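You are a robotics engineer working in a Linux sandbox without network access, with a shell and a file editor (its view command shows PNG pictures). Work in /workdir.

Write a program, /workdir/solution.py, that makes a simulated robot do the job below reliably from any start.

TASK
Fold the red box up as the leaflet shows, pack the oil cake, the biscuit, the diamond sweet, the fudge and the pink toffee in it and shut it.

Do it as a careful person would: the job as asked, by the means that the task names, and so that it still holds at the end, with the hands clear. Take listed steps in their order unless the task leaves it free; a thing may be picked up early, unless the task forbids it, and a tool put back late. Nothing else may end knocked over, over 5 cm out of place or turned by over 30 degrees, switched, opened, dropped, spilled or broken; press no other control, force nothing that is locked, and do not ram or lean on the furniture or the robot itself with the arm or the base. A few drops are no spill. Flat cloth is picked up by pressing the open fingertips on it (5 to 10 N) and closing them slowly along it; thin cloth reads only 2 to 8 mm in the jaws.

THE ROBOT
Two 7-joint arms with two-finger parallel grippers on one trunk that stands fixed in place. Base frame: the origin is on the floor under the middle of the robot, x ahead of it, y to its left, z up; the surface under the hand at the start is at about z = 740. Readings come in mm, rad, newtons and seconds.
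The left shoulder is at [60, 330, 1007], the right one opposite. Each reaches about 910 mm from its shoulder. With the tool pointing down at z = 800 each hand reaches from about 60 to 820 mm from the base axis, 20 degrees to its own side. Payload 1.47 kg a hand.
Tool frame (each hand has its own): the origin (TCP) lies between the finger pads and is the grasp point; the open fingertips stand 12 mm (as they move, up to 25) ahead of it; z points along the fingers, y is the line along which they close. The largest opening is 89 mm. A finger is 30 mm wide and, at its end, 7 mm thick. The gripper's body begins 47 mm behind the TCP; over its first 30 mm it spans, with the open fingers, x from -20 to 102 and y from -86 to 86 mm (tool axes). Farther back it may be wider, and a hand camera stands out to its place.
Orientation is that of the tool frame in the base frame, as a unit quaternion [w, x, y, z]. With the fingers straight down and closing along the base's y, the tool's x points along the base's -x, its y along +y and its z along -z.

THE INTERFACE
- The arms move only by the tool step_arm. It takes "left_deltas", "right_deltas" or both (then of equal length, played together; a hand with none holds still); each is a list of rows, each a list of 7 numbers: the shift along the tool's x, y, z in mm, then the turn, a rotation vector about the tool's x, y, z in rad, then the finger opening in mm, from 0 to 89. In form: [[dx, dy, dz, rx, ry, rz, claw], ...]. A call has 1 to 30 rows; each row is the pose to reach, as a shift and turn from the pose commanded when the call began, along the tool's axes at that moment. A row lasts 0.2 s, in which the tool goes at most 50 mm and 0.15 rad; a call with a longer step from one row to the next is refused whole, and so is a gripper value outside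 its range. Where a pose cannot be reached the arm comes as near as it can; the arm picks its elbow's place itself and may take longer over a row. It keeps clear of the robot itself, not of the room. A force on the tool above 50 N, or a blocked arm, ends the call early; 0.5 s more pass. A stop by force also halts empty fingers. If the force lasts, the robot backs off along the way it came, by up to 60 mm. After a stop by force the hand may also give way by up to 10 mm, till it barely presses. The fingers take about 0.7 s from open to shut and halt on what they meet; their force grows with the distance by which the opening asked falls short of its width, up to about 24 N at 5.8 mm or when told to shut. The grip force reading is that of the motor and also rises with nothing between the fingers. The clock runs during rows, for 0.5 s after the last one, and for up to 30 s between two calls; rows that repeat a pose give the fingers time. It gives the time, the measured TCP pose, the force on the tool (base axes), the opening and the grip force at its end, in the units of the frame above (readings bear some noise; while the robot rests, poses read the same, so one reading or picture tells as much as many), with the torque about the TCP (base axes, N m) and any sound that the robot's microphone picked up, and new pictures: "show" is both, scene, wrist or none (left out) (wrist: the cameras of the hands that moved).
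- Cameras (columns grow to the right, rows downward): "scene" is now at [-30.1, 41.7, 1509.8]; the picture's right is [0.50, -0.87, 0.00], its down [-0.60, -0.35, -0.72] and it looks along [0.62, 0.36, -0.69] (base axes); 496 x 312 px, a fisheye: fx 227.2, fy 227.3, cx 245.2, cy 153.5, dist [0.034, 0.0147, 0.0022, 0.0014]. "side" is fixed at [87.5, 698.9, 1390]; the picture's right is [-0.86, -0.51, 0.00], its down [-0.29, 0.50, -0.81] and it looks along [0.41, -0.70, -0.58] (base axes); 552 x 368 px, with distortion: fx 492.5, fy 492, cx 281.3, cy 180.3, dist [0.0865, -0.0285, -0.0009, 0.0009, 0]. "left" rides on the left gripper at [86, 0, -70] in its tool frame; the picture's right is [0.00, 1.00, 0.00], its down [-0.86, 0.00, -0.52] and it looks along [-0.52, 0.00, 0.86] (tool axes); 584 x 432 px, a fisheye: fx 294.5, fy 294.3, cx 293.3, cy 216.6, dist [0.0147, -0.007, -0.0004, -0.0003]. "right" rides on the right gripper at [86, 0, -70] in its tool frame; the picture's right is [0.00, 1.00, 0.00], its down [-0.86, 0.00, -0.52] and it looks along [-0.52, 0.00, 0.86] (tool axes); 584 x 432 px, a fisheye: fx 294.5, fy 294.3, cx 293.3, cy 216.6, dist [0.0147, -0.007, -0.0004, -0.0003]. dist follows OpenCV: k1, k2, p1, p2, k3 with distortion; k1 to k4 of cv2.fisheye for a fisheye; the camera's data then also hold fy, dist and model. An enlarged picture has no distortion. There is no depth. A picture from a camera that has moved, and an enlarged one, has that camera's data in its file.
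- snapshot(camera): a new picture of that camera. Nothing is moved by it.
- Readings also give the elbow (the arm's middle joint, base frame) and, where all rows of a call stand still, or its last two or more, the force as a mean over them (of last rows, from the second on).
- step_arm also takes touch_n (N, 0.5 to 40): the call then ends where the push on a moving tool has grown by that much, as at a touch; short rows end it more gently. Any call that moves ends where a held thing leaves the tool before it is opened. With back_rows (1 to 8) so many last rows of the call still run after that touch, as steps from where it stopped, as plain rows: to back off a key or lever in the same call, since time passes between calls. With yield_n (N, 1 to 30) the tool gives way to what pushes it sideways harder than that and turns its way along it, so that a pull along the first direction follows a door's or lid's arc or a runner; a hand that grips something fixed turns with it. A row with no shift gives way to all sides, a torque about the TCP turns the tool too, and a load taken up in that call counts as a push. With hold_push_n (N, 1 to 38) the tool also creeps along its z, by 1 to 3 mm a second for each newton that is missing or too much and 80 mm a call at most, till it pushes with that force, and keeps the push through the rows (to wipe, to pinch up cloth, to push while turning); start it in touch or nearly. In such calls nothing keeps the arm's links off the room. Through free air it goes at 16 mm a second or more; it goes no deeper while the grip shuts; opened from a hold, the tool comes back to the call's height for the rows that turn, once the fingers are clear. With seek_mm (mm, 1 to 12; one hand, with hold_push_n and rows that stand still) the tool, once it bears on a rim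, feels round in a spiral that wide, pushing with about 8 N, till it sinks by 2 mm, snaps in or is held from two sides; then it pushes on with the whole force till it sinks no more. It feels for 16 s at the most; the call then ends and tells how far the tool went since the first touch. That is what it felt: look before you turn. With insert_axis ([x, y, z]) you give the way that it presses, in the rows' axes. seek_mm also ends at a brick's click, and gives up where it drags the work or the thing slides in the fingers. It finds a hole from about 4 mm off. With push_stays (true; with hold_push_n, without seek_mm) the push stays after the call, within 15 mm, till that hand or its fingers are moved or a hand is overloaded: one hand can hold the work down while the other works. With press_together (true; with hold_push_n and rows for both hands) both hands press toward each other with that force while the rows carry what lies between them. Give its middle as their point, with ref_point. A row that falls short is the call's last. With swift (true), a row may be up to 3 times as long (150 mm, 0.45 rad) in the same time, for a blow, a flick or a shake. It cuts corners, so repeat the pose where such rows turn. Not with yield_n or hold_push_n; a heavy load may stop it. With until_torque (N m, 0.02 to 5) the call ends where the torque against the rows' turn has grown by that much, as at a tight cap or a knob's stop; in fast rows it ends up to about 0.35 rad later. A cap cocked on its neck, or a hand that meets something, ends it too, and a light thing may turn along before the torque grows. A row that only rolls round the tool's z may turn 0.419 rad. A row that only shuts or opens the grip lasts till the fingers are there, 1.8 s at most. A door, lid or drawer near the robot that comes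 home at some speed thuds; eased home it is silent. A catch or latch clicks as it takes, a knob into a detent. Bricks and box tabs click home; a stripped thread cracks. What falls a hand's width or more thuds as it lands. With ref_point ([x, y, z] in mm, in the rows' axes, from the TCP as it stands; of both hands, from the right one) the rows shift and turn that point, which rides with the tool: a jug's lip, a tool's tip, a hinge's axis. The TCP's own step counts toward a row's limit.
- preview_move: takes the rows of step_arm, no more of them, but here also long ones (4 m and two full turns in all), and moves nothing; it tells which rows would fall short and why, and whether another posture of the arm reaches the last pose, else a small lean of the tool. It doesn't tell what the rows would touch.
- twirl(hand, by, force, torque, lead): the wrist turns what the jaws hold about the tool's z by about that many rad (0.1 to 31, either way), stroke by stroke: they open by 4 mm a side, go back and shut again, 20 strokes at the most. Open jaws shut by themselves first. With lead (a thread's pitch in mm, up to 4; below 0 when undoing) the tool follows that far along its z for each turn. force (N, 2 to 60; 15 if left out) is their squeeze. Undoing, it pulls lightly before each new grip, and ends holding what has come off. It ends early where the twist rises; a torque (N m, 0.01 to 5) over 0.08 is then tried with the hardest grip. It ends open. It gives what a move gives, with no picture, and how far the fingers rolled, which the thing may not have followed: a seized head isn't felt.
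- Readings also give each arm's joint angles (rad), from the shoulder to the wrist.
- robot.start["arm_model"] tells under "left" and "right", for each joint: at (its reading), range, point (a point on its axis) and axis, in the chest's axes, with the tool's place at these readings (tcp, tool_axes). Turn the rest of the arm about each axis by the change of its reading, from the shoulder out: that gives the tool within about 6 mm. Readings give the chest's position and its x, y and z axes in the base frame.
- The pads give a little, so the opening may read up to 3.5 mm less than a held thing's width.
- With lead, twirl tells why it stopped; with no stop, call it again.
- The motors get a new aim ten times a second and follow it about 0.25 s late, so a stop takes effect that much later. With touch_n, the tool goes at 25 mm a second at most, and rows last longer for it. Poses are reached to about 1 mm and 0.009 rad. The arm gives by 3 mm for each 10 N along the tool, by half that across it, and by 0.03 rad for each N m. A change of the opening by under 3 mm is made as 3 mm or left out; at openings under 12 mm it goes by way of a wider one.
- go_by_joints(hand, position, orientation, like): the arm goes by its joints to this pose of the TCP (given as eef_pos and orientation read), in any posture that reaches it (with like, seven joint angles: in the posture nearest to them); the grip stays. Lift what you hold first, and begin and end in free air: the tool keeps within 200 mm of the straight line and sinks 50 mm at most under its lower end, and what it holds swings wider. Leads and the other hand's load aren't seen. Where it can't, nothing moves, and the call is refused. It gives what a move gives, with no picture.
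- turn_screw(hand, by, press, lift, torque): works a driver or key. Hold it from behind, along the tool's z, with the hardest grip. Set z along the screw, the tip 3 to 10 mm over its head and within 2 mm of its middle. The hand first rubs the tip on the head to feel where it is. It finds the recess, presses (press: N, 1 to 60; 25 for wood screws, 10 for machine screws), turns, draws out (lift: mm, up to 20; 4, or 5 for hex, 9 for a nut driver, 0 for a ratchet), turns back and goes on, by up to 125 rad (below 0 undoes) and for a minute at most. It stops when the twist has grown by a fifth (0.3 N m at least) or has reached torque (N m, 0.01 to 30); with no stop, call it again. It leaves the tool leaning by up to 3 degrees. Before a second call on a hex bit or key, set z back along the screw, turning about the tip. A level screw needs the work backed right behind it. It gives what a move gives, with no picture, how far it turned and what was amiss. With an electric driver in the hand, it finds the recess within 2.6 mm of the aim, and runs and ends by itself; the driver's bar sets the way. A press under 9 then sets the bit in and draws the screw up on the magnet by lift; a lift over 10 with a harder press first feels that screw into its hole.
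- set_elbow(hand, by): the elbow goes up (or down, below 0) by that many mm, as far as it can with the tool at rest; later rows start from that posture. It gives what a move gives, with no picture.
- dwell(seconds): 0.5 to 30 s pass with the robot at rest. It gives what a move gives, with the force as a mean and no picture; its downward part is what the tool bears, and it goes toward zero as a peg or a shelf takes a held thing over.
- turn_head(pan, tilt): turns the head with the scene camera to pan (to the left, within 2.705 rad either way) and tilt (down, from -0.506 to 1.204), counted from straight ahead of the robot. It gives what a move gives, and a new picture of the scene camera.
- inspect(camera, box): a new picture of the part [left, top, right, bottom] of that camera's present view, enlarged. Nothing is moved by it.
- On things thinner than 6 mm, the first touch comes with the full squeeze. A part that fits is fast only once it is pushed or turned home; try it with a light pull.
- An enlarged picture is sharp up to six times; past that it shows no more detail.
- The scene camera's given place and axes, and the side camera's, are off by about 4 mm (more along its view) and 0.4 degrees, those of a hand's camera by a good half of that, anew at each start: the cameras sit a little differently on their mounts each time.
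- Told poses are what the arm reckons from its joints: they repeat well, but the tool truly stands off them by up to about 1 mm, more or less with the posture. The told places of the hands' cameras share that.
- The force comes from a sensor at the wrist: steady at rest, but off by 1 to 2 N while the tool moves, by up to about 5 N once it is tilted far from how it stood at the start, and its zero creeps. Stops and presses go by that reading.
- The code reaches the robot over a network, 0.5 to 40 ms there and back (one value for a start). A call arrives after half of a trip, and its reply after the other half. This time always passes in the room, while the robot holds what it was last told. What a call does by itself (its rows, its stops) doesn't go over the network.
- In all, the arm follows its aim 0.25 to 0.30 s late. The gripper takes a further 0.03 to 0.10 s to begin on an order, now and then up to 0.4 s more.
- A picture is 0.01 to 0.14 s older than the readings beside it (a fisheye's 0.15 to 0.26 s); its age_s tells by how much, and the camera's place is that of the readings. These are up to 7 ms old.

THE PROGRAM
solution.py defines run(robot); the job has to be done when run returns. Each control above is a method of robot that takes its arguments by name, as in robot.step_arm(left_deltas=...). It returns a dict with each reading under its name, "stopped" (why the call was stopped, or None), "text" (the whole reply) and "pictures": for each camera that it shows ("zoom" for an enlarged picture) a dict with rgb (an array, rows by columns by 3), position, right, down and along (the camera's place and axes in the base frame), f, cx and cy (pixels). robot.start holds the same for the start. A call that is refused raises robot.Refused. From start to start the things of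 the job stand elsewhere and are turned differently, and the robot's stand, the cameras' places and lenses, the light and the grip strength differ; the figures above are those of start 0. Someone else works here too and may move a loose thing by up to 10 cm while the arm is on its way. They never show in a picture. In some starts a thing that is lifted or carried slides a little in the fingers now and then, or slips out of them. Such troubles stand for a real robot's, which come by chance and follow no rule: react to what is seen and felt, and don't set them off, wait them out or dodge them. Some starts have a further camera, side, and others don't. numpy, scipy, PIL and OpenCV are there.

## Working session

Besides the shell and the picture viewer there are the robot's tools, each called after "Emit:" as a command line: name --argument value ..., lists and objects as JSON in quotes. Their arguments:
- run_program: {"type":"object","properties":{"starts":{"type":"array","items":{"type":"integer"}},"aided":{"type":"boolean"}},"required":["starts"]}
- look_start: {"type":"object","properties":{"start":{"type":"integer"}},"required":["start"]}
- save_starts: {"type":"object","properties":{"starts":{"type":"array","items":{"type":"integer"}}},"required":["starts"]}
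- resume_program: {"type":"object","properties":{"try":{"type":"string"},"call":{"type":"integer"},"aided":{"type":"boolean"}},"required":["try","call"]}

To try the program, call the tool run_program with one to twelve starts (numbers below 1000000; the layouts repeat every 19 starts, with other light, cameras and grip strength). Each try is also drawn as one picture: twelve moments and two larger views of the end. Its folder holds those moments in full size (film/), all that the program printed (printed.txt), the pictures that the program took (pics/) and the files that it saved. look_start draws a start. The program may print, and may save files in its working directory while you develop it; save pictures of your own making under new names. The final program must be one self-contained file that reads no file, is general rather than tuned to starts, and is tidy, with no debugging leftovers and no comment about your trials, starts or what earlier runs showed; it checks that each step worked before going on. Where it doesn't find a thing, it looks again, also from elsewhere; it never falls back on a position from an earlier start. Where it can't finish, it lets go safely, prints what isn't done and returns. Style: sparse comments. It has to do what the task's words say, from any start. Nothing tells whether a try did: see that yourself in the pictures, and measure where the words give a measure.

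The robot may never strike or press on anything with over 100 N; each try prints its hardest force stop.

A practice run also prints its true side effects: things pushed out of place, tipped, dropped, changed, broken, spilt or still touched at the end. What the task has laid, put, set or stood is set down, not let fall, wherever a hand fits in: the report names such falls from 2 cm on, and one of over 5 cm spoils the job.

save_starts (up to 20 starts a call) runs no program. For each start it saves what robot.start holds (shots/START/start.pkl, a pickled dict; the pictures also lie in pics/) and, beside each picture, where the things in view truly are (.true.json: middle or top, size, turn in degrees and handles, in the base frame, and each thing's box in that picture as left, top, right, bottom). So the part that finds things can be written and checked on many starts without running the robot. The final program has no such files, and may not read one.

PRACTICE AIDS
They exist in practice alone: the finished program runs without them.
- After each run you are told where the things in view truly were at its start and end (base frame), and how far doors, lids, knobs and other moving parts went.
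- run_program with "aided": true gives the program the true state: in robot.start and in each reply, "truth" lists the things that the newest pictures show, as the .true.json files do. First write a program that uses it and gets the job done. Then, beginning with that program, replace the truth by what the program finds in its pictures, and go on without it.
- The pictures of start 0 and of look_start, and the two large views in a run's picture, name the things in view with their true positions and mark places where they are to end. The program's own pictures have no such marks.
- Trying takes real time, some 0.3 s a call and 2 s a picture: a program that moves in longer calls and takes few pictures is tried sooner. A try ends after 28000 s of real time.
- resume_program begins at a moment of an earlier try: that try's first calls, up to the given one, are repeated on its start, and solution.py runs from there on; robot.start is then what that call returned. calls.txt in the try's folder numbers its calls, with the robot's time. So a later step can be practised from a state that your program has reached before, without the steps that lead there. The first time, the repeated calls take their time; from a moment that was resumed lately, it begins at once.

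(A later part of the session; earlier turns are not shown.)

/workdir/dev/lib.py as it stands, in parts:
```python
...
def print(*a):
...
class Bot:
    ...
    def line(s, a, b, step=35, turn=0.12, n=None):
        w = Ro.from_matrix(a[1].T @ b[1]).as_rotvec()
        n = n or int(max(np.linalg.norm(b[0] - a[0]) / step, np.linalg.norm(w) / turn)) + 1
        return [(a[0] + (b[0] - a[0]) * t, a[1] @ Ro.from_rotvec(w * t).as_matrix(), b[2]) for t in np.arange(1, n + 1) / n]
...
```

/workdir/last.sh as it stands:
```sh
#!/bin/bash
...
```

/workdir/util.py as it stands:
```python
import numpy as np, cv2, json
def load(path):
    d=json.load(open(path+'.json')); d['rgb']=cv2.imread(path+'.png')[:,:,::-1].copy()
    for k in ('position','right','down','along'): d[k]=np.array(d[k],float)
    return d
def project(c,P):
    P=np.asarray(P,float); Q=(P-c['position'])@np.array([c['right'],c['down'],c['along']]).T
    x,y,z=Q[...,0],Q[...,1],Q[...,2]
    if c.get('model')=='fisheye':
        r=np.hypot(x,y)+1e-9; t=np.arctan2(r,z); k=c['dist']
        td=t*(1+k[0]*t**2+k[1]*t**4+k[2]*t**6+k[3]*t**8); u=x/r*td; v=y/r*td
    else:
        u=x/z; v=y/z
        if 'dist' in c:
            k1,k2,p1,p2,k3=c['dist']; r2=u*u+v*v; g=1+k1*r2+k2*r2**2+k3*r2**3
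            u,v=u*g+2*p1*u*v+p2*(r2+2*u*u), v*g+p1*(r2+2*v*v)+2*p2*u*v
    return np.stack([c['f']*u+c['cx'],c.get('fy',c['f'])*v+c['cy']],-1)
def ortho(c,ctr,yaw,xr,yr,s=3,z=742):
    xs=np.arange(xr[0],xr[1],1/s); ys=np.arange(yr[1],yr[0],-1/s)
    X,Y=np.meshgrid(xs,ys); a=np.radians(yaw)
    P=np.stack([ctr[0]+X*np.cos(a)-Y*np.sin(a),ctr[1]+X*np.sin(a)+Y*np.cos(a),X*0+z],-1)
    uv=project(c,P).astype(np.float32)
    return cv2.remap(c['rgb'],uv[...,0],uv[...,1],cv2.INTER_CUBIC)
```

Emit:
run_program --starts '[1]'

```text
start 1: the program ran to its end; ended at 15 s after 11 calls; force stops 0; side effects: none; picture: runs/011_start1/film.png
truly, at the start (base frame, mm): red box middle [466.0, -104.0, 741.0], turned -91.0 degrees; oil cake middle [642.0, 264.0, 762.0], turned 102.0 degrees; red box inside top [468.0, -104.0, 743.0], turned -91.0 degrees; biscuit middle [617.0, 185.0, 756.0], turned 102.0 degrees; diamond sweet middle [562.0, 247.0, 756.0], turned 110.0 degrees; fudge middle [536.0, 168.0, 758.0], turned -174.0 degrees; pink toffee middle [482.0, 230.0, 757.0], turned 95.0 degrees; red box back wall middle [573.0, -106.0, 741.0], turned to -0.0 degrees (shut 90.0, open 0.0); red box left back ear middle [574.0, 1.0, 741.0], turned to 0.0 degrees (shut 90.0, open 0.0); red box left side middle [468.0, 3.0, 741.0], turned to -0.0 degrees (shut 90.0, open 0.0); cotton wick middle [445.0, 352.0, 757.0], turned 90.0 degrees; cotton wick middle [395.0, 352.0, 757.0], turned 90.0 degrees; cotton wick middle [495.0, 352.0, 757.0], turned 90.0 degrees; red box right back ear middle [570.0, -212.0, 741.0], turned to 0.0 degrees (shut 90.0, open 0.0); red box right side middle [464.0, -210.0, 741.0], turned to -0.0 degrees (shut 90.0, open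 0.0); red box lid middle [674.0, -108.0, 741.0], turned to 0.0 degrees (shut 90.0, open 0.0)
truly, at the end (base frame, mm): red box middle [466.0, -104.0, 741.0], turned -91.0 degrees; oil cake middle [642.0, 264.0, 762.0], turned 102.0 degrees; red box inside top [468.0, -104.0, 743.0], turned -91.0 degrees; biscuit middle [617.0, 185.0, 756.0], turned 102.0 degrees; diamond sweet middle [562.0, 247.0, 756.0], turned 110.0 degrees; fudge middle [536.0, 168.0, 758.0], turned -174.0 degrees; pink toffee middle [482.0, 230.0, 757.0], turned 95.0 degrees; red box front wall middle [359.0, -102.0, 741.0], turned to -0.0 degrees (shut 90.0, open 0.0); red box wall top middle [331.0, -101.0, 741.0], turned to -0.0 degrees (shut 90.0, open 0.0); red box left side middle [468.0, 3.0, 741.0], turned to -0.0 degrees (shut 90.0, open 0.0); red box right side middle [464.0, -210.0, 741.0], turned to -0.0 degrees (shut 90.0, open 0.0); red box left front ear middle [360.0, 5.0, 741.0], turned to -0.0 degrees (shut 90.0, open 0.0); red box inner wall middle [303.0, -101.0, 741.0], turned to 0.0 degrees (shut 90.0, open 0.0); red box right front ear middle [356.0, -208.0, 741.0], turned to -0.0 degrees (shut 90.0, open 0.0); red box back wall middle [573.0, -106.0, 741.0], turned to -0.0 degrees (shut 90.0, open 0.0); cotton wick middle [445.0, 352.0, 757.0], turned 90.0 degrees
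truly, parts that move: red box back wall turns from 90 (shut) to 0 (open) degrees: -0 at the start, -0 to -0 on the way, -0 at the end; red box left back ear turns from 90 (shut) to 0 (open) degrees: 0 at the start, 0 to 0 on the way, 0 at the end; red box left side turns from 90 (shut) to 0 (open) degrees: -0 at the start, -0 to -0 on the way, -0 at the end; red box right back ear turns from 90 (shut) to 0 (open) degrees: 0 at the start, 0 to 0 on the way, 0 at the end; red box right side turns from 90 (shut) to 0 (open) degrees: -0 at the start, -0 to -0 on the way, -0 at the end; red box lid turns from 90 (shut) to 0 (open) degrees: 0 at the start, 0 to 0 on the way, 0 at the end; red box front wall turns from 90 (shut) to 0 (open) degrees: -0 at the start, -0 to -0 on the way, -0 at the end; red box wall top turns from 90 (shut) to 0 (open) degrees: -0 at the start, -0 to -0 on the way, -0 at the end
```

```bash
cd /workdir; ./last.sh | cut -c1-230; python3 -c "
from util import *
import glob,pickle,os
R=sorted(glob.glob('runs/*'),key=os.path.getmtime)[-1]
fs=sorted(glob.glob(R+'/**/grip_*.pkl',recursive=True),key=lambda f:int(f.split('_')[-1][:-4]))
ims=[]
for i,f in enumerate(fs[:4]):
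    c,(p,Rt),g=pickle.load(open(f,'rb'))
    s=2.2; U,W=np.meshgrid(np.arange(-120,120,1/s),np.arange(-200,40,1/s))
    ax=Rt[:,1] if i<3 else Rt[:,0]
    uv=project(c,p+U[...,None]*ax+W[...,None]*Rt[:,2]).astype(np.float32)
    im=cv2.remap(c['rgb'],uv[...,0],uv[...,1],cv2.INTER_CUBIC); im=(255*(im/255.)**0.6).astype(np.uint8)
    for u in range(-120,120,20): cv2.line(im,(int((u+120)*s),0),(int((u+120)*s),999),(0,0,255),1); cv2.putText(im,str(u),(int((u+120)*s),10),0,0.35,(0,0,200),1)
    for w in range(-200,40,20): cv2.line(im,(0,int((w+200)*s)),(999,int((w+200)*s)),(0,0,255),1); cv2.putText(im,str(w),(0,int((w+200)*s)),0,0.35,(0,0,200),1)
    ims.append(im)
cv2.imwrite('v/a.png',np.vstack([np.hstack(ims[:2]),np.hstack(ims[2:])])[:,:,::-1])
"
```

```text
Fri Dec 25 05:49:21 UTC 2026
runs/011_start1
[[ 0.72 -0.16 -0.68]
 [-0.12 -0.99  0.11]
 [-0.69  0.   -0.73]]
jump right [0.34 0.4  0.01 1.48 0.36 1.92 0.52] 0.0 -> [0.302, 0.403, 0.052, 1.48, 0.353, 1.918, 0.531] 5.8 None
[3] t=7.2  | l e=[0. 0. 0.] F=[ 0.  -0.   0.3] w=88.9 | r e=[ 0.1 -0.2  0.2] F=[ 0.2  0.3 -0.1] w=0.0
[5] t=9.0  | l e=[0. 0. 0.] F=[0.  0.  0.2] w=88.9 | r e=[ 0.1 -0.2  0.2] F=[ 0.2  0.3 -0.1] w=49.7
[7] t=10.8  | l e=[0. 0. 0.] F=[0.  0.  0.3] w=88.9 | r e=[ 0.1 -0.2  0.1] F=[ 0.2  0.3 -0.1] w=88.9
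[9] t=14.7  | l e=[0. 0. 0.] F=[ 0.1 -0.1  0.1] w=88.9 | r e=[-0.1  0.3  0.3] F=[0.2 0.2 0.1] w=88.9
```

View /workdir/v/a.png

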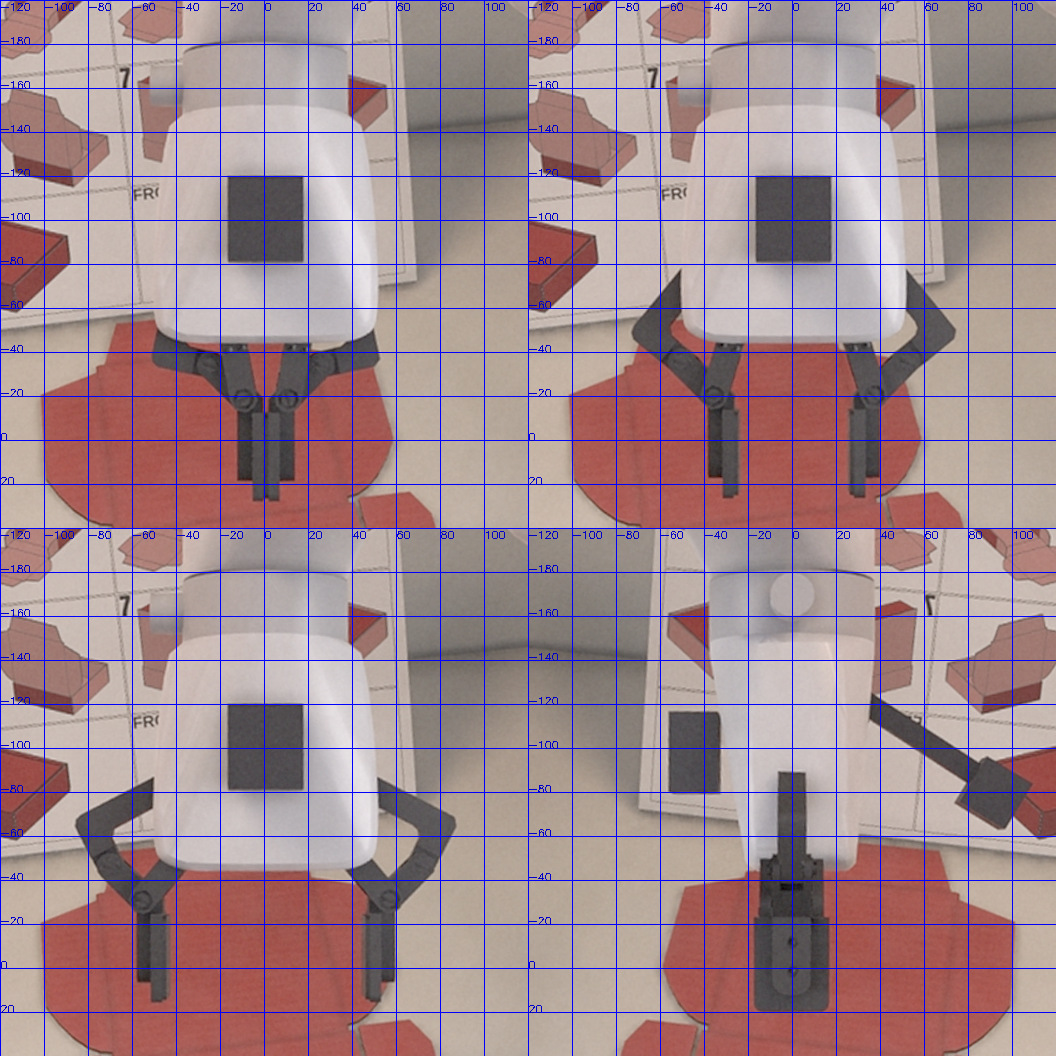

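```bash
cd /workdir && ls . dev runs && cat dev/lib.py && cat dev/e5.py dev/e6.py && cat mk.sh last.sh sheet.py util.py
```

```text
.:
__pycache__
dev
last.sh
mk.sh
pics
runs
sheet.py
shots
solution.py
start0
util.py
v

dev:
e1.py
e2.py
e3.py
e4.py
e5.py
e6.py
e7.py
lib.py

runs:
002_start0
003_start0
004_start1
005_start1
006_start1
007_start1
008_start1
009_start1
010_start1
011_start1
import numpy as np, cv2, pickle, time, re
from scipy.spatial.transform import Rotation as Ro
np.set_printoptions(suppress=True, linewidth=200, precision=2)
D = np.array([[-1, 0, 0], [0, 1, 0], [0, 0, -1.]])
def rx(a): return Ro.from_euler('x', a, degrees=True).as_matrix()
def ry(a): return Ro.from_euler('y', a, degrees=True).as_matrix()
def rz(a): return Ro.from_euler('z', a, degrees=True).as_matrix()
def V(*a): return np.array(a, float)
_log = open('log.txt', 'w')
def print(*a):
    _log.write(' '.join(str(x) for x in a) + '\n'); _log.flush()
def short(n): return ''.join(w[0] for w in n.split()[2:]).upper()
class Bot:
    def __init__(s, robot):
        s.rb = robot; s.r = robot.start; s.cmd = {}; s.g = {}; s.n = 0; s.T = {}
        for h in ('left', 'right'):
            s.sync(h); s.g[h] = min(89, s.r[h + '_gripper_width'])
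        s.note(s.r)
    def note(s, r):
        if 'left_eef_pos' in r: s.r = r
        for t in r.get('truth') or []: s.T[t['name']] = t
        s.seen = [t['name'] for t in r.get('truth') or []]
        return r
    def call(s, name, **k):
        s.n += 1
        return s.note(getattr(s.rb, name)(**k))
    def pose(s, h):
        q = s.r[h + '_orientation']
        return np.array(s.r[h + '_eef_pos'], float), Ro.from_quat([q[1], q[2], q[3], q[0]]).as_matrix()
    def sync(s, h): s.cmd[h] = s.pose(h)
    def F(s, h): return np.array(s.r.get(h + '_mean force', s.r[h + '_force']))
    def rows(s, h, path):
        p0, R0 = s.cmd[h]
        return [[float(v) for v in np.r_[R0.T @ (p - p0), Ro.from_matrix(R0.T @ R).as_rotvec(), g]] for p, R, g in path]
    def line(s, a, b, step=35, turn=0.12, n=None):
        w = Ro.from_matrix(a[1].T @ b[1]).as_rotvec()
        n = n or int(max(np.linalg.norm(b[0] - a[0]) / step, np.linalg.norm(w) / turn)) + 1
        return [(a[0] + (b[0] - a[0]) * t, a[1] @ Ro.from_rotvec(w * t).as_matrix(), b[2]) for t in np.arange(1, n + 1) / n]
    def play(s, paths, show='none', **k):
        n = max(len(p) for p in paths.values())
        paths = {h: list(p) + [p[-1]] * (n - len(p)) for h, p in paths.items()}
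        m = -(-n // 30); size = -(-n // m)
        for i in range(0, n, size):
            part = {h: p[i:i + size] for h, p in paths.items()}
            kw = {h + '_deltas': s.rows(h, p) for h, p in part.items()}
            if show != 'none' and i + size >= n: kw['show'] = show
            r = s.call('step_arm', **kw, **k)
            row = re.search(r'in row (\d+)', r['stopped'] or '')
            for h, p in part.items():
                if row and "on the row's line" in r['stopped']:
                    j = int(row.group(1)) - 1; pts = [s.cmd[h]] + [x[:2] for x in p]; m = s.pose(h)[0]; best = None
                    for a, c in zip(pts[max(0, j - 3):j + 1], pts[max(0, j - 3) + 1:j + 2]):
                        d = c[0] - a[0]; t = np.clip((m - a[0]) @ d / (d @ d + 1e-9), 0, 1); x = a[0] + t * d
                        if best is None or np.linalg.norm(x - m) < best[0]:
                            best = (np.linalg.norm(x - m), x, a[1] @ Ro.from_rotvec(t * Ro.from_matrix(a[1].T @ c[1]).as_rotvec()).as_matrix())
                    s.cmd[h] = best[1:]; s.g[h] = p[j][2]
                    continue
                s.cmd[h] = p[-1][:2]; s.g[h] = p[-1][2]
                if r['stopped'] or 'hold_push_n' in k: s.sync(h)
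            if r['stopped']:
                if 'changed by as much' not in r['stopped']: print('   ', r['stopped'][:300])
                break
        return r
    def go(s, h, p=None, R=None, g=None, step=35, turn=0.12, hold=0, **k):
        b = (s.cmd[h][0] if p is None else np.array(p, float), s.cmd[h][1] if R is None else R, s.g[h] if g is None else g)
        path = s.line(s.cmd[h], b, step, turn)
        return s.play({h: path + [path[-1]] * hold}, **k)
    def say(s, tag='', hs=('left', 'right')):
        print(f"[{s.n}] t={s.r['time']} {tag}", *[f"| {h[0]} e={(s.pose(h)[0]-s.cmd[h][0]).round(1)} F={s.F(h).round(1)} w={s.r[h+'_gripper_width']}" for h in hs], *[l for l in s.r['text'].split('\n') if 'sound' in l or 'click' in l or 'hear' in l])
    def angles(s):
        b = s.T.get('red box', {})
        print('      box', b.get('centre'), b.get('yaw'), b.get('tilt'), ' '.join(f"{short(n)}={s.T[n]['now']:.0f}" for n in sorted(s.seen) if 'now' in s.T[n]))
def project(c, P):
    P = np.asarray(P, float); Q = (P - c['position']) @ np.array([c['right'], c['down'], c['along']]).T
    x, y, z = Q[..., 0], Q[..., 1], Q[..., 2]
    if c.get('model') == 'fisheye':
        r = np.hypot(x, y) + 1e-9; t = np.arctan2(r, z); k = c['dist']
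        td = t * (1 + k[0] * t**2 + k[1] * t**4 + k[2] * t**6 + k[3] * t**8); u = x / r * td; v = y / r * td
    else:
        u = x / z; v = y / z
        if 'dist' in c:
            k1, k2, p1, p2, k3 = c['dist']; r2 = u * u + v * v; g = 1 + k1 * r2 + k2 * r2**2 + k3 * r2**3
            u, v = u * g + 2 * p1 * u * v + p2 * (r2 + 2 * u * u), v * g + p1 * (r2 + 2 * v * v) + 2 * p2 * u * v
    return np.stack([c['f'] * u + c['cx'], c.get('fy', c['f']) * v + c['cy']], -1)
def zoom(b, cam, P, half):
    c = b.rb.start['pictures'].get(cam)
    if cam in ('left', 'right'):
        p, R = b.pose(cam); c = dict(c, position=p + R @ V(86, 0, -70), right=R @ V(0, 1, 0), down=R @ V(-.857, 0, -.516), along=R @ V(-.516, 0, .857))
    elif cam == 'scene' and hasattr(b, 'scene'): c = b.scene
    u, v = project(c, P)
    return b.call('inspect', camera=cam, box=[int(u - half), int(v - half), int(u + half), int(v + half)])
def hat(w): return np.array([[0, -w[2], w[1]], [w[2], 0, -w[0]], [-w[1], w[0], 0]])
class Kin:
    def __init__(s, start, h):
        m = start['arm_model'][h]; s.h = h
        s.at = np.array(m['at']); s.lim = np.array(m['range']); s.pt = np.array(m['point']); s.ax = np.array(m['axis'])
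        s.ax = s.ax / np.linalg.norm(s.ax, axis=1)[:, None]
        s.tcp = np.array(m['tcp']); s.R = np.array(m['tool_axes']).T; s.c = np.array(start['chest position'])
        s.K = [hat(a) for a in s.ax]; s.K2 = [k @ k for k in s.K]
    def fk(s, q):
        R = np.eye(3); t = s.c.copy(); P = []; A = []
        for i, d in enumerate(q - s.at):
            P.append(R @ s.pt[i] + t); A.append(R @ s.ax[i])
            R = R @ (np.eye(3) + np.sin(d) * s.K[i] + (1 - np.cos(d)) * s.K2[i]); t = P[-1] - R @ s.pt[i]
        return R @ s.tcp + t, R @ s.R, np.array(P), np.array(A)
    def ik(s, p, R, q, rest=None, n=60):
        q = np.array(q, float); rest = q.copy() if rest is None else rest
        for k in range(n):
            p1, R1, P, A = s.fk(q)
            e = np.r_[(p - p1) / 300, Ro.from_matrix(R @ R1.T).as_rotvec()]
            J = np.vstack([np.cross(A, p1 - P).T / 300, A.T])
            Ji = J.T @ np.linalg.inv(J @ J.T + 1e-3 * np.eye(6))
            d = Ji @ e
            if k < n - 10: d += (np.eye(7) - Ji @ J) @ ((rest - q) * V(1, 0, 1, 0, .3, 0, 0)) * 0.3
            q = q + d / max(1, np.abs(d).max() / 0.4)
            q[6] = (q[6] + np.pi) % (2 * np.pi) - np.pi
            q[:6] = np.clip(q[:6], s.lim[:6, 0], s.lim[:6, 1])
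        return q, np.linalg.norm(e)
    def posture(s, p, R, swing=0.0):
        sg = 1 if s.h == 'right' else -1
        w = p - 245 * R[:, 2] - s.c - s.pt[0]
        az = np.arctan2(w[1], w[0]) * sg
        q0 = V(az - swing, 0.3, swing, 1.9, 0, 1.3, 0)
        return s.ik(p, R, q0)
def quat(R):
    q = Ro.from_matrix(R).as_quat(); return [float(q[3]), float(q[0]), float(q[1]), float(q[2])]
def jump(b, h, p, R, swing=0.0):
    q, e = Kin(b.rb.start, h).posture(p, R, swing)
    r = b.call('go_by_joints', hand=h, position=[float(v) for v in p], orientation=quat(R), like=[float(v) for v in q])
    b.sync(h); print('jump', h, q, round(e, 3), '->', r[h + '_joint angles'], r['time'], r['stopped'])
    return r
def reach(g): return float(np.interp(g, [0, 15, 30, 50, 70, 89], [24.7, 25.1, 25.0, 22.8, 18.8, 12.2]))
def run(robot):
    b = Bot(robot)
    c = V(466.4, -104, 740); Rb = rz(-91.0)
    B = lambda *p: c + Rb @ V(*p)
    T0 = np.array([[0, 1, 0], [1, 0, 0], [0, 0, -1.]])
    RL = Rb @ ry(-30) @ rz(90) @ T0
    jump(b, 'right', B(150, 0, 100), Rb @ T0)
    jump(b, 'left', B(-40, 0, 100), RL)
    b.call('snapshot', camera='side'); b.angles()
    tipL = lambda *p: B(*p) - RL[:, 2] * reach(70)
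    b.go('left', tipL(20, 0, 25), RL, g=70)
    b.go('left', tipL(20, 0, 0), step=4, touch_n=2); b.say('left touch')
    r = b.go('left', hold=5, hold_push_n=25, push_stays=True, insert_axis=[float(v) for v in RL.T @ V(0, 0, -1)]); b.say('left press'); b.angles()
    for g, tilt, off, x1 in ((0, 0, -7, 124), (50, 4, 25, 124), (50, 4, 25, 121)):
        print('---', g, tilt)
        RR = Rb @ ry(tilt) @ T0
        tipR = lambda *p, R=RR: B(*p) - R @ V(0, off, reach(g))
        b.go('right', tipR(138, 0, 10), RR, g=g, hold=2)
        b.go('right', tipR(138, 0, -5), step=3, touch_n=2); b.say('touch', ['right'])
        z0 = b.cmd['right'][0][2] - tipR(136, 0, 0)[2]; print('z0', z0)
        b.go('right', tipR(138, 0, z0 - .7))
        b.go('right', tipR(x1, 0, z0 - .7), step=2, hold=2); b.say(f'x={x1}', ['right'])
        r = x1 - 81.5
        for a0, a in ((0, 15), (15, 30), (30, 45), (45, 60)):
            b.play({'right': [(tipR(81.5 + r * np.cos(t), 0, z0 - 0.7 + 50 * np.sin(t)), RR, g) for t in np.radians(np.r_[np.linspace(a0, a, 4)[1:], a])]}); b.say(f'a={a}'); b.angles()
            if b.T['red box right side']['now'] < a / 3: break
        else: break
        b.go('right', b.cmd['right'][0] + Rb @ V(20, 0, 3))
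    b.call('snapshot', camera='right'); b.angles()
    b.go('right', tipR(125, 0, 60), hold=2); b.say('off'); b.angles()
    if b.T['red box right side']['now'] < 20: return
    b.call('dwell', seconds=3); b.angles()
    g = 0
    R2 = Rb @ ry(25) @ T0; off = -7
    b.go('right', tipR(150, 0, 70, R=R2), R2, g=0)
    b.go('right', tipR(150, 0, 30, R=R2))
    for x in (105, 95, 85, 75, 65):
        b.go('right', tipR(x, 0, 33, R=R2), step=8, hold=2); b.say(f'x={x}'); b.angles()
        b.go('right', tipR(x + 25, 0, 33, R=R2), step=10, hold=2); b.angles()
    b.call('dwell', seconds=10); b.angles()
    b.call('snapshot', camera='right'); b.angles()
    b.call('snapshot', camera='side'); b.angles()
def run(robot):
    b = Bot(robot)
    c = V(466.4, -104, 740); Rb = rz(-91.0)
    B = lambda *p: c + Rb @ V(*p)
    T0 = np.array([[0, 1, 0], [1, 0, 0], [0, 0, -1.]])
    RL = Rb @ ry(-15) @ T0
    jump(b, 'right', B(150, 0, 100), Rb @ T0)
    jump(b, 'left', B(-60, 0, 100), RL)
    b.call('snapshot', camera='side'); b.angles()
    tipL = lambda *p: B(*p) - RL[:, 2] * reach(0)
    b.go('left', tipL(-20, 0, 15), RL, g=0, hold=2)
    b.go('left', tipL(-20, 0, 0), step=4, touch_n=2); b.say('left touch')
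    r = b.go('left', hold=5, hold_push_n=25, push_stays=True, insert_axis=[float(v) for v in RL.T @ V(0, 0, -1)]); b.say('left press'); b.angles()
    def pad(x, z, tilt, g=50):
        R = Rb @ ry(tilt) @ T0
        return B(x, 0, z) - R @ V(0, g / 2, reach(g)), R, g
    b.go('right', *pad(138, 10, 4), hold=2)
    b.go('right', *pad(138, -5, 4), step=3, touch_n=2); b.say('touch', ['right'])
    z0 = b.cmd['right'][0][2] - pad(138, 0, 4)[0][2]; print('z0', z0)
    b.play({'right': [pad(x, z0 - .7, 4) for x in (136, 133, 131, 129, 127, 125, 123, 121, 121)]}); b.say('edge')
    b.play({'right': [pad(*a) for a in ((120.7, 4, 4), (119.7, 8, 4), (118, 11, 6), (115, 13, 9), (112, 14, 13))]}); b.say('lift'); b.angles()
    b.play({'right': [pad(*a) for a in ((108, 15, 17), (103, 16, 21), (98, 17, 24), (94, 18, 25), (91.5, 19, 25))]}); b.say('ramp'); b.angles()
    def grip(th, g=0, rho=20):
        R = Rb @ ry(90 - th) @ T0; t = np.radians(th)
        return B(81.5 + rho * np.cos(t), 0, 1.5 + rho * np.sin(t)) - R @ V(0, 0, reach(g)), R, g
    b.play({'right': [pad(91.5, 19, 25, 36), pad(91.5, 19, 25, 22), grip(65, 12), grip(65), grip(65), grip(65)]}); b.say('grip'); b.angles()
    b.call('snapshot', camera='right')
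    b.go('left', tipL(-25, 0, 60)); b.go('left', tipL(-220, 0, 160)); b.angles()
    th = 65
    for top in (90, 110, 125, 140, 140):
        n = int((top - th) / 7.5) + 1
        b.play({'right': [grip(t) for t in np.linspace(th, top, n + 1)[1:]] + [grip(top)] * 2}); b.say(f'top {top}', ['right']); print(b.r['right_wrist_torque']); b.angles()
        th = top - 38
        b.play({'right': [grip(t) for t in np.linspace(top, th, 7)[1:]] + [grip(th)]}); b.angles()
        b.go('right', *grip(th, 24), hold=3); b.angles()
        b.go('right', *grip(th, 0), hold=3)
    b.go('right', *grip(th, 24), hold=3)
    b.go('right', B(80, 0, 120)); b.call('dwell', seconds=10); b.angles()
    b.call('snapshot', camera='right')
    r = b.call('turn_head', pan=-0.3, tilt=0.75); b.scene = r['pictures']['scene']
    for R, g in ((rz(180) @ D, 0), (rz(180) @ D, 50), (rz(180) @ D, 89), (rz(-90) @ D, 89)):
        b.go('right', V(430, -100, 950), R, g=g, hold=3)
        r = zoom(b, 'scene', V(430, -100, 1040), 48)
        pickle.dump((r['pictures']['zoom'], b.pose('right'), g), open(f'grip_{b.n}.pkl', 'wb'))
#!/bin/bash
cat dev/lib.py "$@" > solution.py; python3 -m py_compile solution.py
#!/bin/bash
R=$(ls -dt runs/* | head -1); date; echo $R; cat $R/printed.txt $(find $R -name log.txt)
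import sys, glob, cv2, numpy as np, os
# sheet.py RUN cols size pattern...
run=sys.argv[1]
if run=='last': run=sorted(glob.glob('runs/*'),key=os.path.getmtime)[-1]
elif not os.path.isdir(run): run=glob.glob(f'runs/{run}*')[0]
cols=int(sys.argv[2]); W=int(sys.argv[3])
fs=[]
for p in sys.argv[4:]: fs+=glob.glob(f'{run}/pics/{p}.png')+glob.glob(f'{run}/{p}.png')
fs=sorted(set(f for f in fs if '/000_' not in f and 'film.png' not in f))
ims=[cv2.imread(f) for f in fs]
H=int(max(W*i.shape[0]/i.shape[1] for i in ims))
out=[]
for f,i in zip(fs,ims):
    i=cv2.resize(i,(W,int(W*i.shape[0]/i.shape[1])),interpolation=cv2.INTER_AREA); o=np.zeros((H,W,3),np.uint8); o[:i.shape[0]]=i
    cv2.putText(o,os.path.basename(f)[:-4],(3,16),0,0.55,(0,255,0),2); out.append(o)
while len(out)%cols: out.append(out[0]*0)
cv2.imwrite('v/a.png',np.vstack([np.hstack(out[i:i+cols]) for i in range(0,len(out),cols)])); print(run,len(fs))
import numpy as np, cv2, json
def load(path):
    d=json.load(open(path+'.json')); d['rgb']=cv2.imread(path+'.png')[:,:,::-1].copy()
    for k in ('position','right','down','along'): d[k]=np.array(d[k],float)
    return d
def project(c,P):
    P=np.asarray(P,float); Q=(P-c['position'])@np.array([c['right'],c['down'],c['along']]).T
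    x,y,z=Q[...,0],Q[...,1],Q[...,2]
    if c.get('model')=='fisheye':
        r=np.hypot(x,y)+1e-9; t=np.arctan2(r,z); k=c['dist']
        td=t*(1+k[0]*t**2+k[1]*t**4+k[2]*t**6+k[3]*t**8); u=x/r*td; v=y/r*td
    else:
        u=x/z; v=y/z
        if 'dist' in c:
            k1,k2,p1,p2,k3=c['dist']; r2=u*u+v*v; g=1+k1*r2+k2*r2**2+k3*r2**3
            u,v=u*g+2*p1*u*v+p2*(r2+2*u*u), v*g+p1*(r2+2*v*v)+2*p2*u*v
    return np.stack([c['f']*u+c['cx'],c.get('fy',c['f'])*v+c['cy']],-1)
def ortho(c,ctr,yaw,xr,yr,s=3,z=742):
    xs=np.arange(xr[0],xr[1],1/s); ys=np.arange(yr[1],yr[0],-1/s)
    X,Y=np.meshgrid(xs,ys); a=np.radians(yaw)
    P=np.stack([ctr[0]+X*np.cos(a)-Y*np.sin(a),ctr[1]+X*np.sin(a)+Y*np.cos(a),X*0+z],-1)
    uv=project(c,P).astype(np.float32)
    return cv2.remap(c['rgb'],uv[...,0],uv[...,1],cv2.INTER_CUBIC)
```

View /workdir/start0/pics/000_side.png

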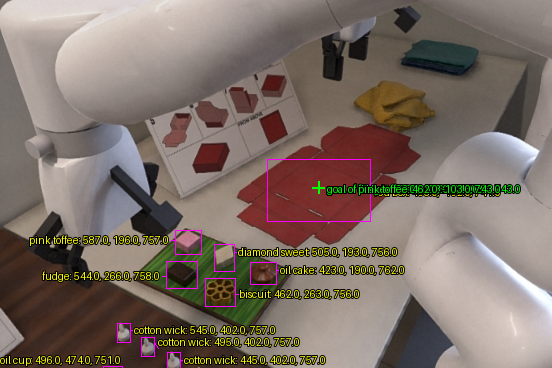

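```bash
cd /workdir && ls v pics runs/011_start1 runs/011_start1/pics runs/003_start0/pics; python3 -c "
import json
for t in json.load(open('shots/1/pics/000_side.true.json')): print(t)
" | cut -c1-600; cat dev/e7.py
```

```text
pics:

runs/003_start0/pics:
000_left.json
000_left.png
000_right.json
000_right.png
000_scene.json
000_scene.png
000_side.json
000_side.png
001_right.json
001_right.png
002_zoom.json
002_zoom.png
003_zoom.json
003_zoom.png
004_zoom.json
004_zoom.png
005_zoom.json
005_zoom.png
006_zoom.json
006_zoom.png
007_zoom.json
007_zoom.png
008_right.json
008_right.png
008_scene.json
008_scene.png
009_zoom.json
009_zoom.png
010_right.json
010_right.png
010_scene.json
010_scene.png
011_zoom.json
011_zoom.png
012_right.json
012_right.png
012_scene.json
012_scene.png
013_zoom.json
013_zoom.png
014_right.json
014_right.png
014_scene.json
014_scene.png
015_right.json
015_right.png
015_scene.json
015_scene.png
016_scene.json
016_scene.png
017_zoom.json
017_zoom.png
018_zoom.json
018_zoom.png
019_zoom.json
019_zoom.png
020_zoom.json
020_zoom.png

runs/011_start1:
calls.txt
film
film.png
grip_10.pkl
grip_11.pkl
grip_4.pkl
grip_6.pkl
grip_8.pkl
log.txt
pics
printed.txt
solution.py

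runs/011_start1/pics:
000_left.json
000_left.png
000_right.json
000_right.png
000_scene.json
000_scene.png
000_side.json
000_side.png
001_scene.json
001_scene.png
005_zoom.json
005_zoom.png
007_zoom.json
007_zoom.png
009_zoom.json
009_zoom.png
012_zoom.json
012_zoom.png
013_zoom.json
013_zoom.png

v:
a.png
all_left.png
all_right.png
all_scene.png
all_side.png
b.png
time_s
things
def run(robot):
    b = Bot(robot)
    r = b.call('turn_head', pan=-0.3, tilt=0.75); b.scene = r['pictures']['scene']
    P = V(430, -100, 1000)
    a = P + V(0, 0, 80) - b.scene['position']; a /= np.linalg.norm(a)
    side = np.cross(a, V(0, 0, 1)); side /= np.linalg.norm(side)
    R0 = np.array([a, side, np.cross(a, side)]).T
    print(R0)
    jump(b, 'right', P, R0)
    for R, g in ((R0, 0), (R0, 50), (R0, 89), (R0 @ rz(-90), 89)):
        b.go('right', P, R, g=g, hold=3); b.say()
        r = zoom(b, 'scene', P - 85 * R[:, 2], 52)
        pickle.dump((r['pictures']['zoom'], b.pose('right'), g), open(f'grip_{b.n}.pkl', 'wb'))
    r = zoom(b, 'scene', P - 200 * R[:, 2], 100)
    pickle.dump((r['pictures']['zoom'], b.pose('right'), g), open(f'grip_{b.n}.pkl', 'wb'))
```

```bash
cd /workdir && python3 -c "
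import json
for t in json.load(open('shots/1/pics/000_side.true.json'))['things']: print(t)
" | cut -c1-420; python3 sheet.py 003 3 496 '00[2-7]_zoom'
```

```text
{'name': 'red box', 'centre': [466.0, -104.0, 741.0], 'size': [163.0, 163.0, 3.0], 'yaw': -91.0, 'tilt': 0, 'foot_top_z': [740.0, 743.0], 'box': [213, 224, 315, 312]}
{'name': 'oil cake', 'centre': [642.0, 264.0, 762.0], 'size': [47.0, 47.0, 29.0], 'yaw': 102.0, 'tilt': 0, 'foot_top_z': [748.0, 777.0], 'box': [297, 122, 317, 134]}
{'name': 'red box inside', 'top': [468.0, -104.0, 743.0], 'size': [136.0, 126.0], 'yaw': -91.0}
{'name': 'biscuit', 'centre': [617.0, 185.0, 756.0], 'size': [49.0, 49.0, 16.0], 'yaw': 102.0, 'tilt': 0, 'foot_top_z': [748.0, 764.0], 'box': [310, 142, 315, 158]}
{'name': 'diamond sweet', 'centre': [562.0, 247.0, 756.0], 'size': [58.0, 38.0, 17.0], 'yaw': 110.0, 'tilt': 0, 'foot_top_z': [748.0, 765.0], 'box': [268, 127, 282, 145]}
{'name': 'fudge', 'centre': [536.0, 168.0, 758.0], 'size': [44.0, 30.0, 20.0], 'yaw': -174.0, 'tilt': 0, 'foot_top_z': [748.0, 768.0], 'box': [260, 149, 282, 167]}
{'name': 'pink toffee', 'centre': [482.0, 230.0, 757.0], 'size': [34.0, 34.0, 18.0], 'yaw': 95.0, 'tilt': 0, 'foot_top_z': [748.0, 766.0], 'box': [235, 136, 252, 153]}
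{'name': 'red box back wall', 'centre': [573.0, -106.0, 741.0], 'moves': 'turns', 'axis': [-0.02, -1.0, 0.0], 'pivot': [547.0, -105.0, 741.0], 'now': -0.0, 'shut_open': [90.0, 0.0], 'box': [296, 221, 344, 296]}
{'name': 'red box left back ear', 'centre': [574.0, 1.0, 741.0], 'handles': [[595.0, -10.0, 741.0]], 'moves': 'turns', 'axis': [-0.02, -1.0, 0.0], 'pivot': [546.0, 2.0, 741.0], 'now': 0.0, 'shut_open': [90.0, 0.0], 'box': [289, 205, 322, 225]}
{'name': 'red box left side', 'centre': [468.0, 3.0, 741.0], 'moves': 'turns', 'axis': [1.0, -0.02, 0.0], 'pivot': [467.0, -22.0, 741.0], 'now': -0.0, 'shut_open': [90.0, 0.0], 'box': [213, 207, 294, 237]}
{'name': 'cotton wick', 'centre': [445.0, 352.0, 757.0], 'size': [18.0, 18.0, 34.0], 'yaw': 90.0, 'tilt': 0, 'foot_top_z': [740.0, 774.0], 'box': [218, 110, 226, 123]}
{'name': 'cotton wick', 'centre': [395.0, 352.0, 757.0], 'size': [18.0, 18.0, 34.0], 'yaw': 90.0, 'tilt': 0, 'foot_top_z': [740.0, 774.0], 'box': [197, 113, 206, 126]}
{'name': 'cotton wick', 'centre': [495.0, 352.0, 757.0], 'size': [18.0, 18.0, 34.0], 'yaw': 90.0, 'tilt': 0, 'foot_top_z': [740.0, 774.0], 'box': [238, 108, 245, 121]}
{'name': 'red box right back ear', 'centre': [570.0, -212.0, 741.0], 'handles': [[592.0, -208.0, 741.0]], 'moves': 'turns', 'axis': [-0.02, -1.0, 0.0], 'pivot': [542.0, -212.0, 741.0], 'now': 0.0, 'shut_open': [90.0, 0.0], 'box': [314, 292, 352, 321]}
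{'name': 'red box right side', 'centre': [464.0, -210.0, 741.0], 'moves': 'turns', 'axis': [-1.0, 0.02, 0.0], 'pivot': [464.0, -185.0, 741.0], 'now': -0.0, 'shut_open': [90.0, 0.0], 'box': [222, 296, 321, 338]}
{'name': 'red box lid', 'centre': [674.0, -108.0, 741.0], 'moves': 'turns', 'axis': [-0.02, -1.0, 0.0], 'pivot': [597.0, -106.0, 741.0], 'now': 0.0, 'shut_open': [90.0, 0.0], 'box': [321, 212, 426, 290]}
runs/003_start0 6
```

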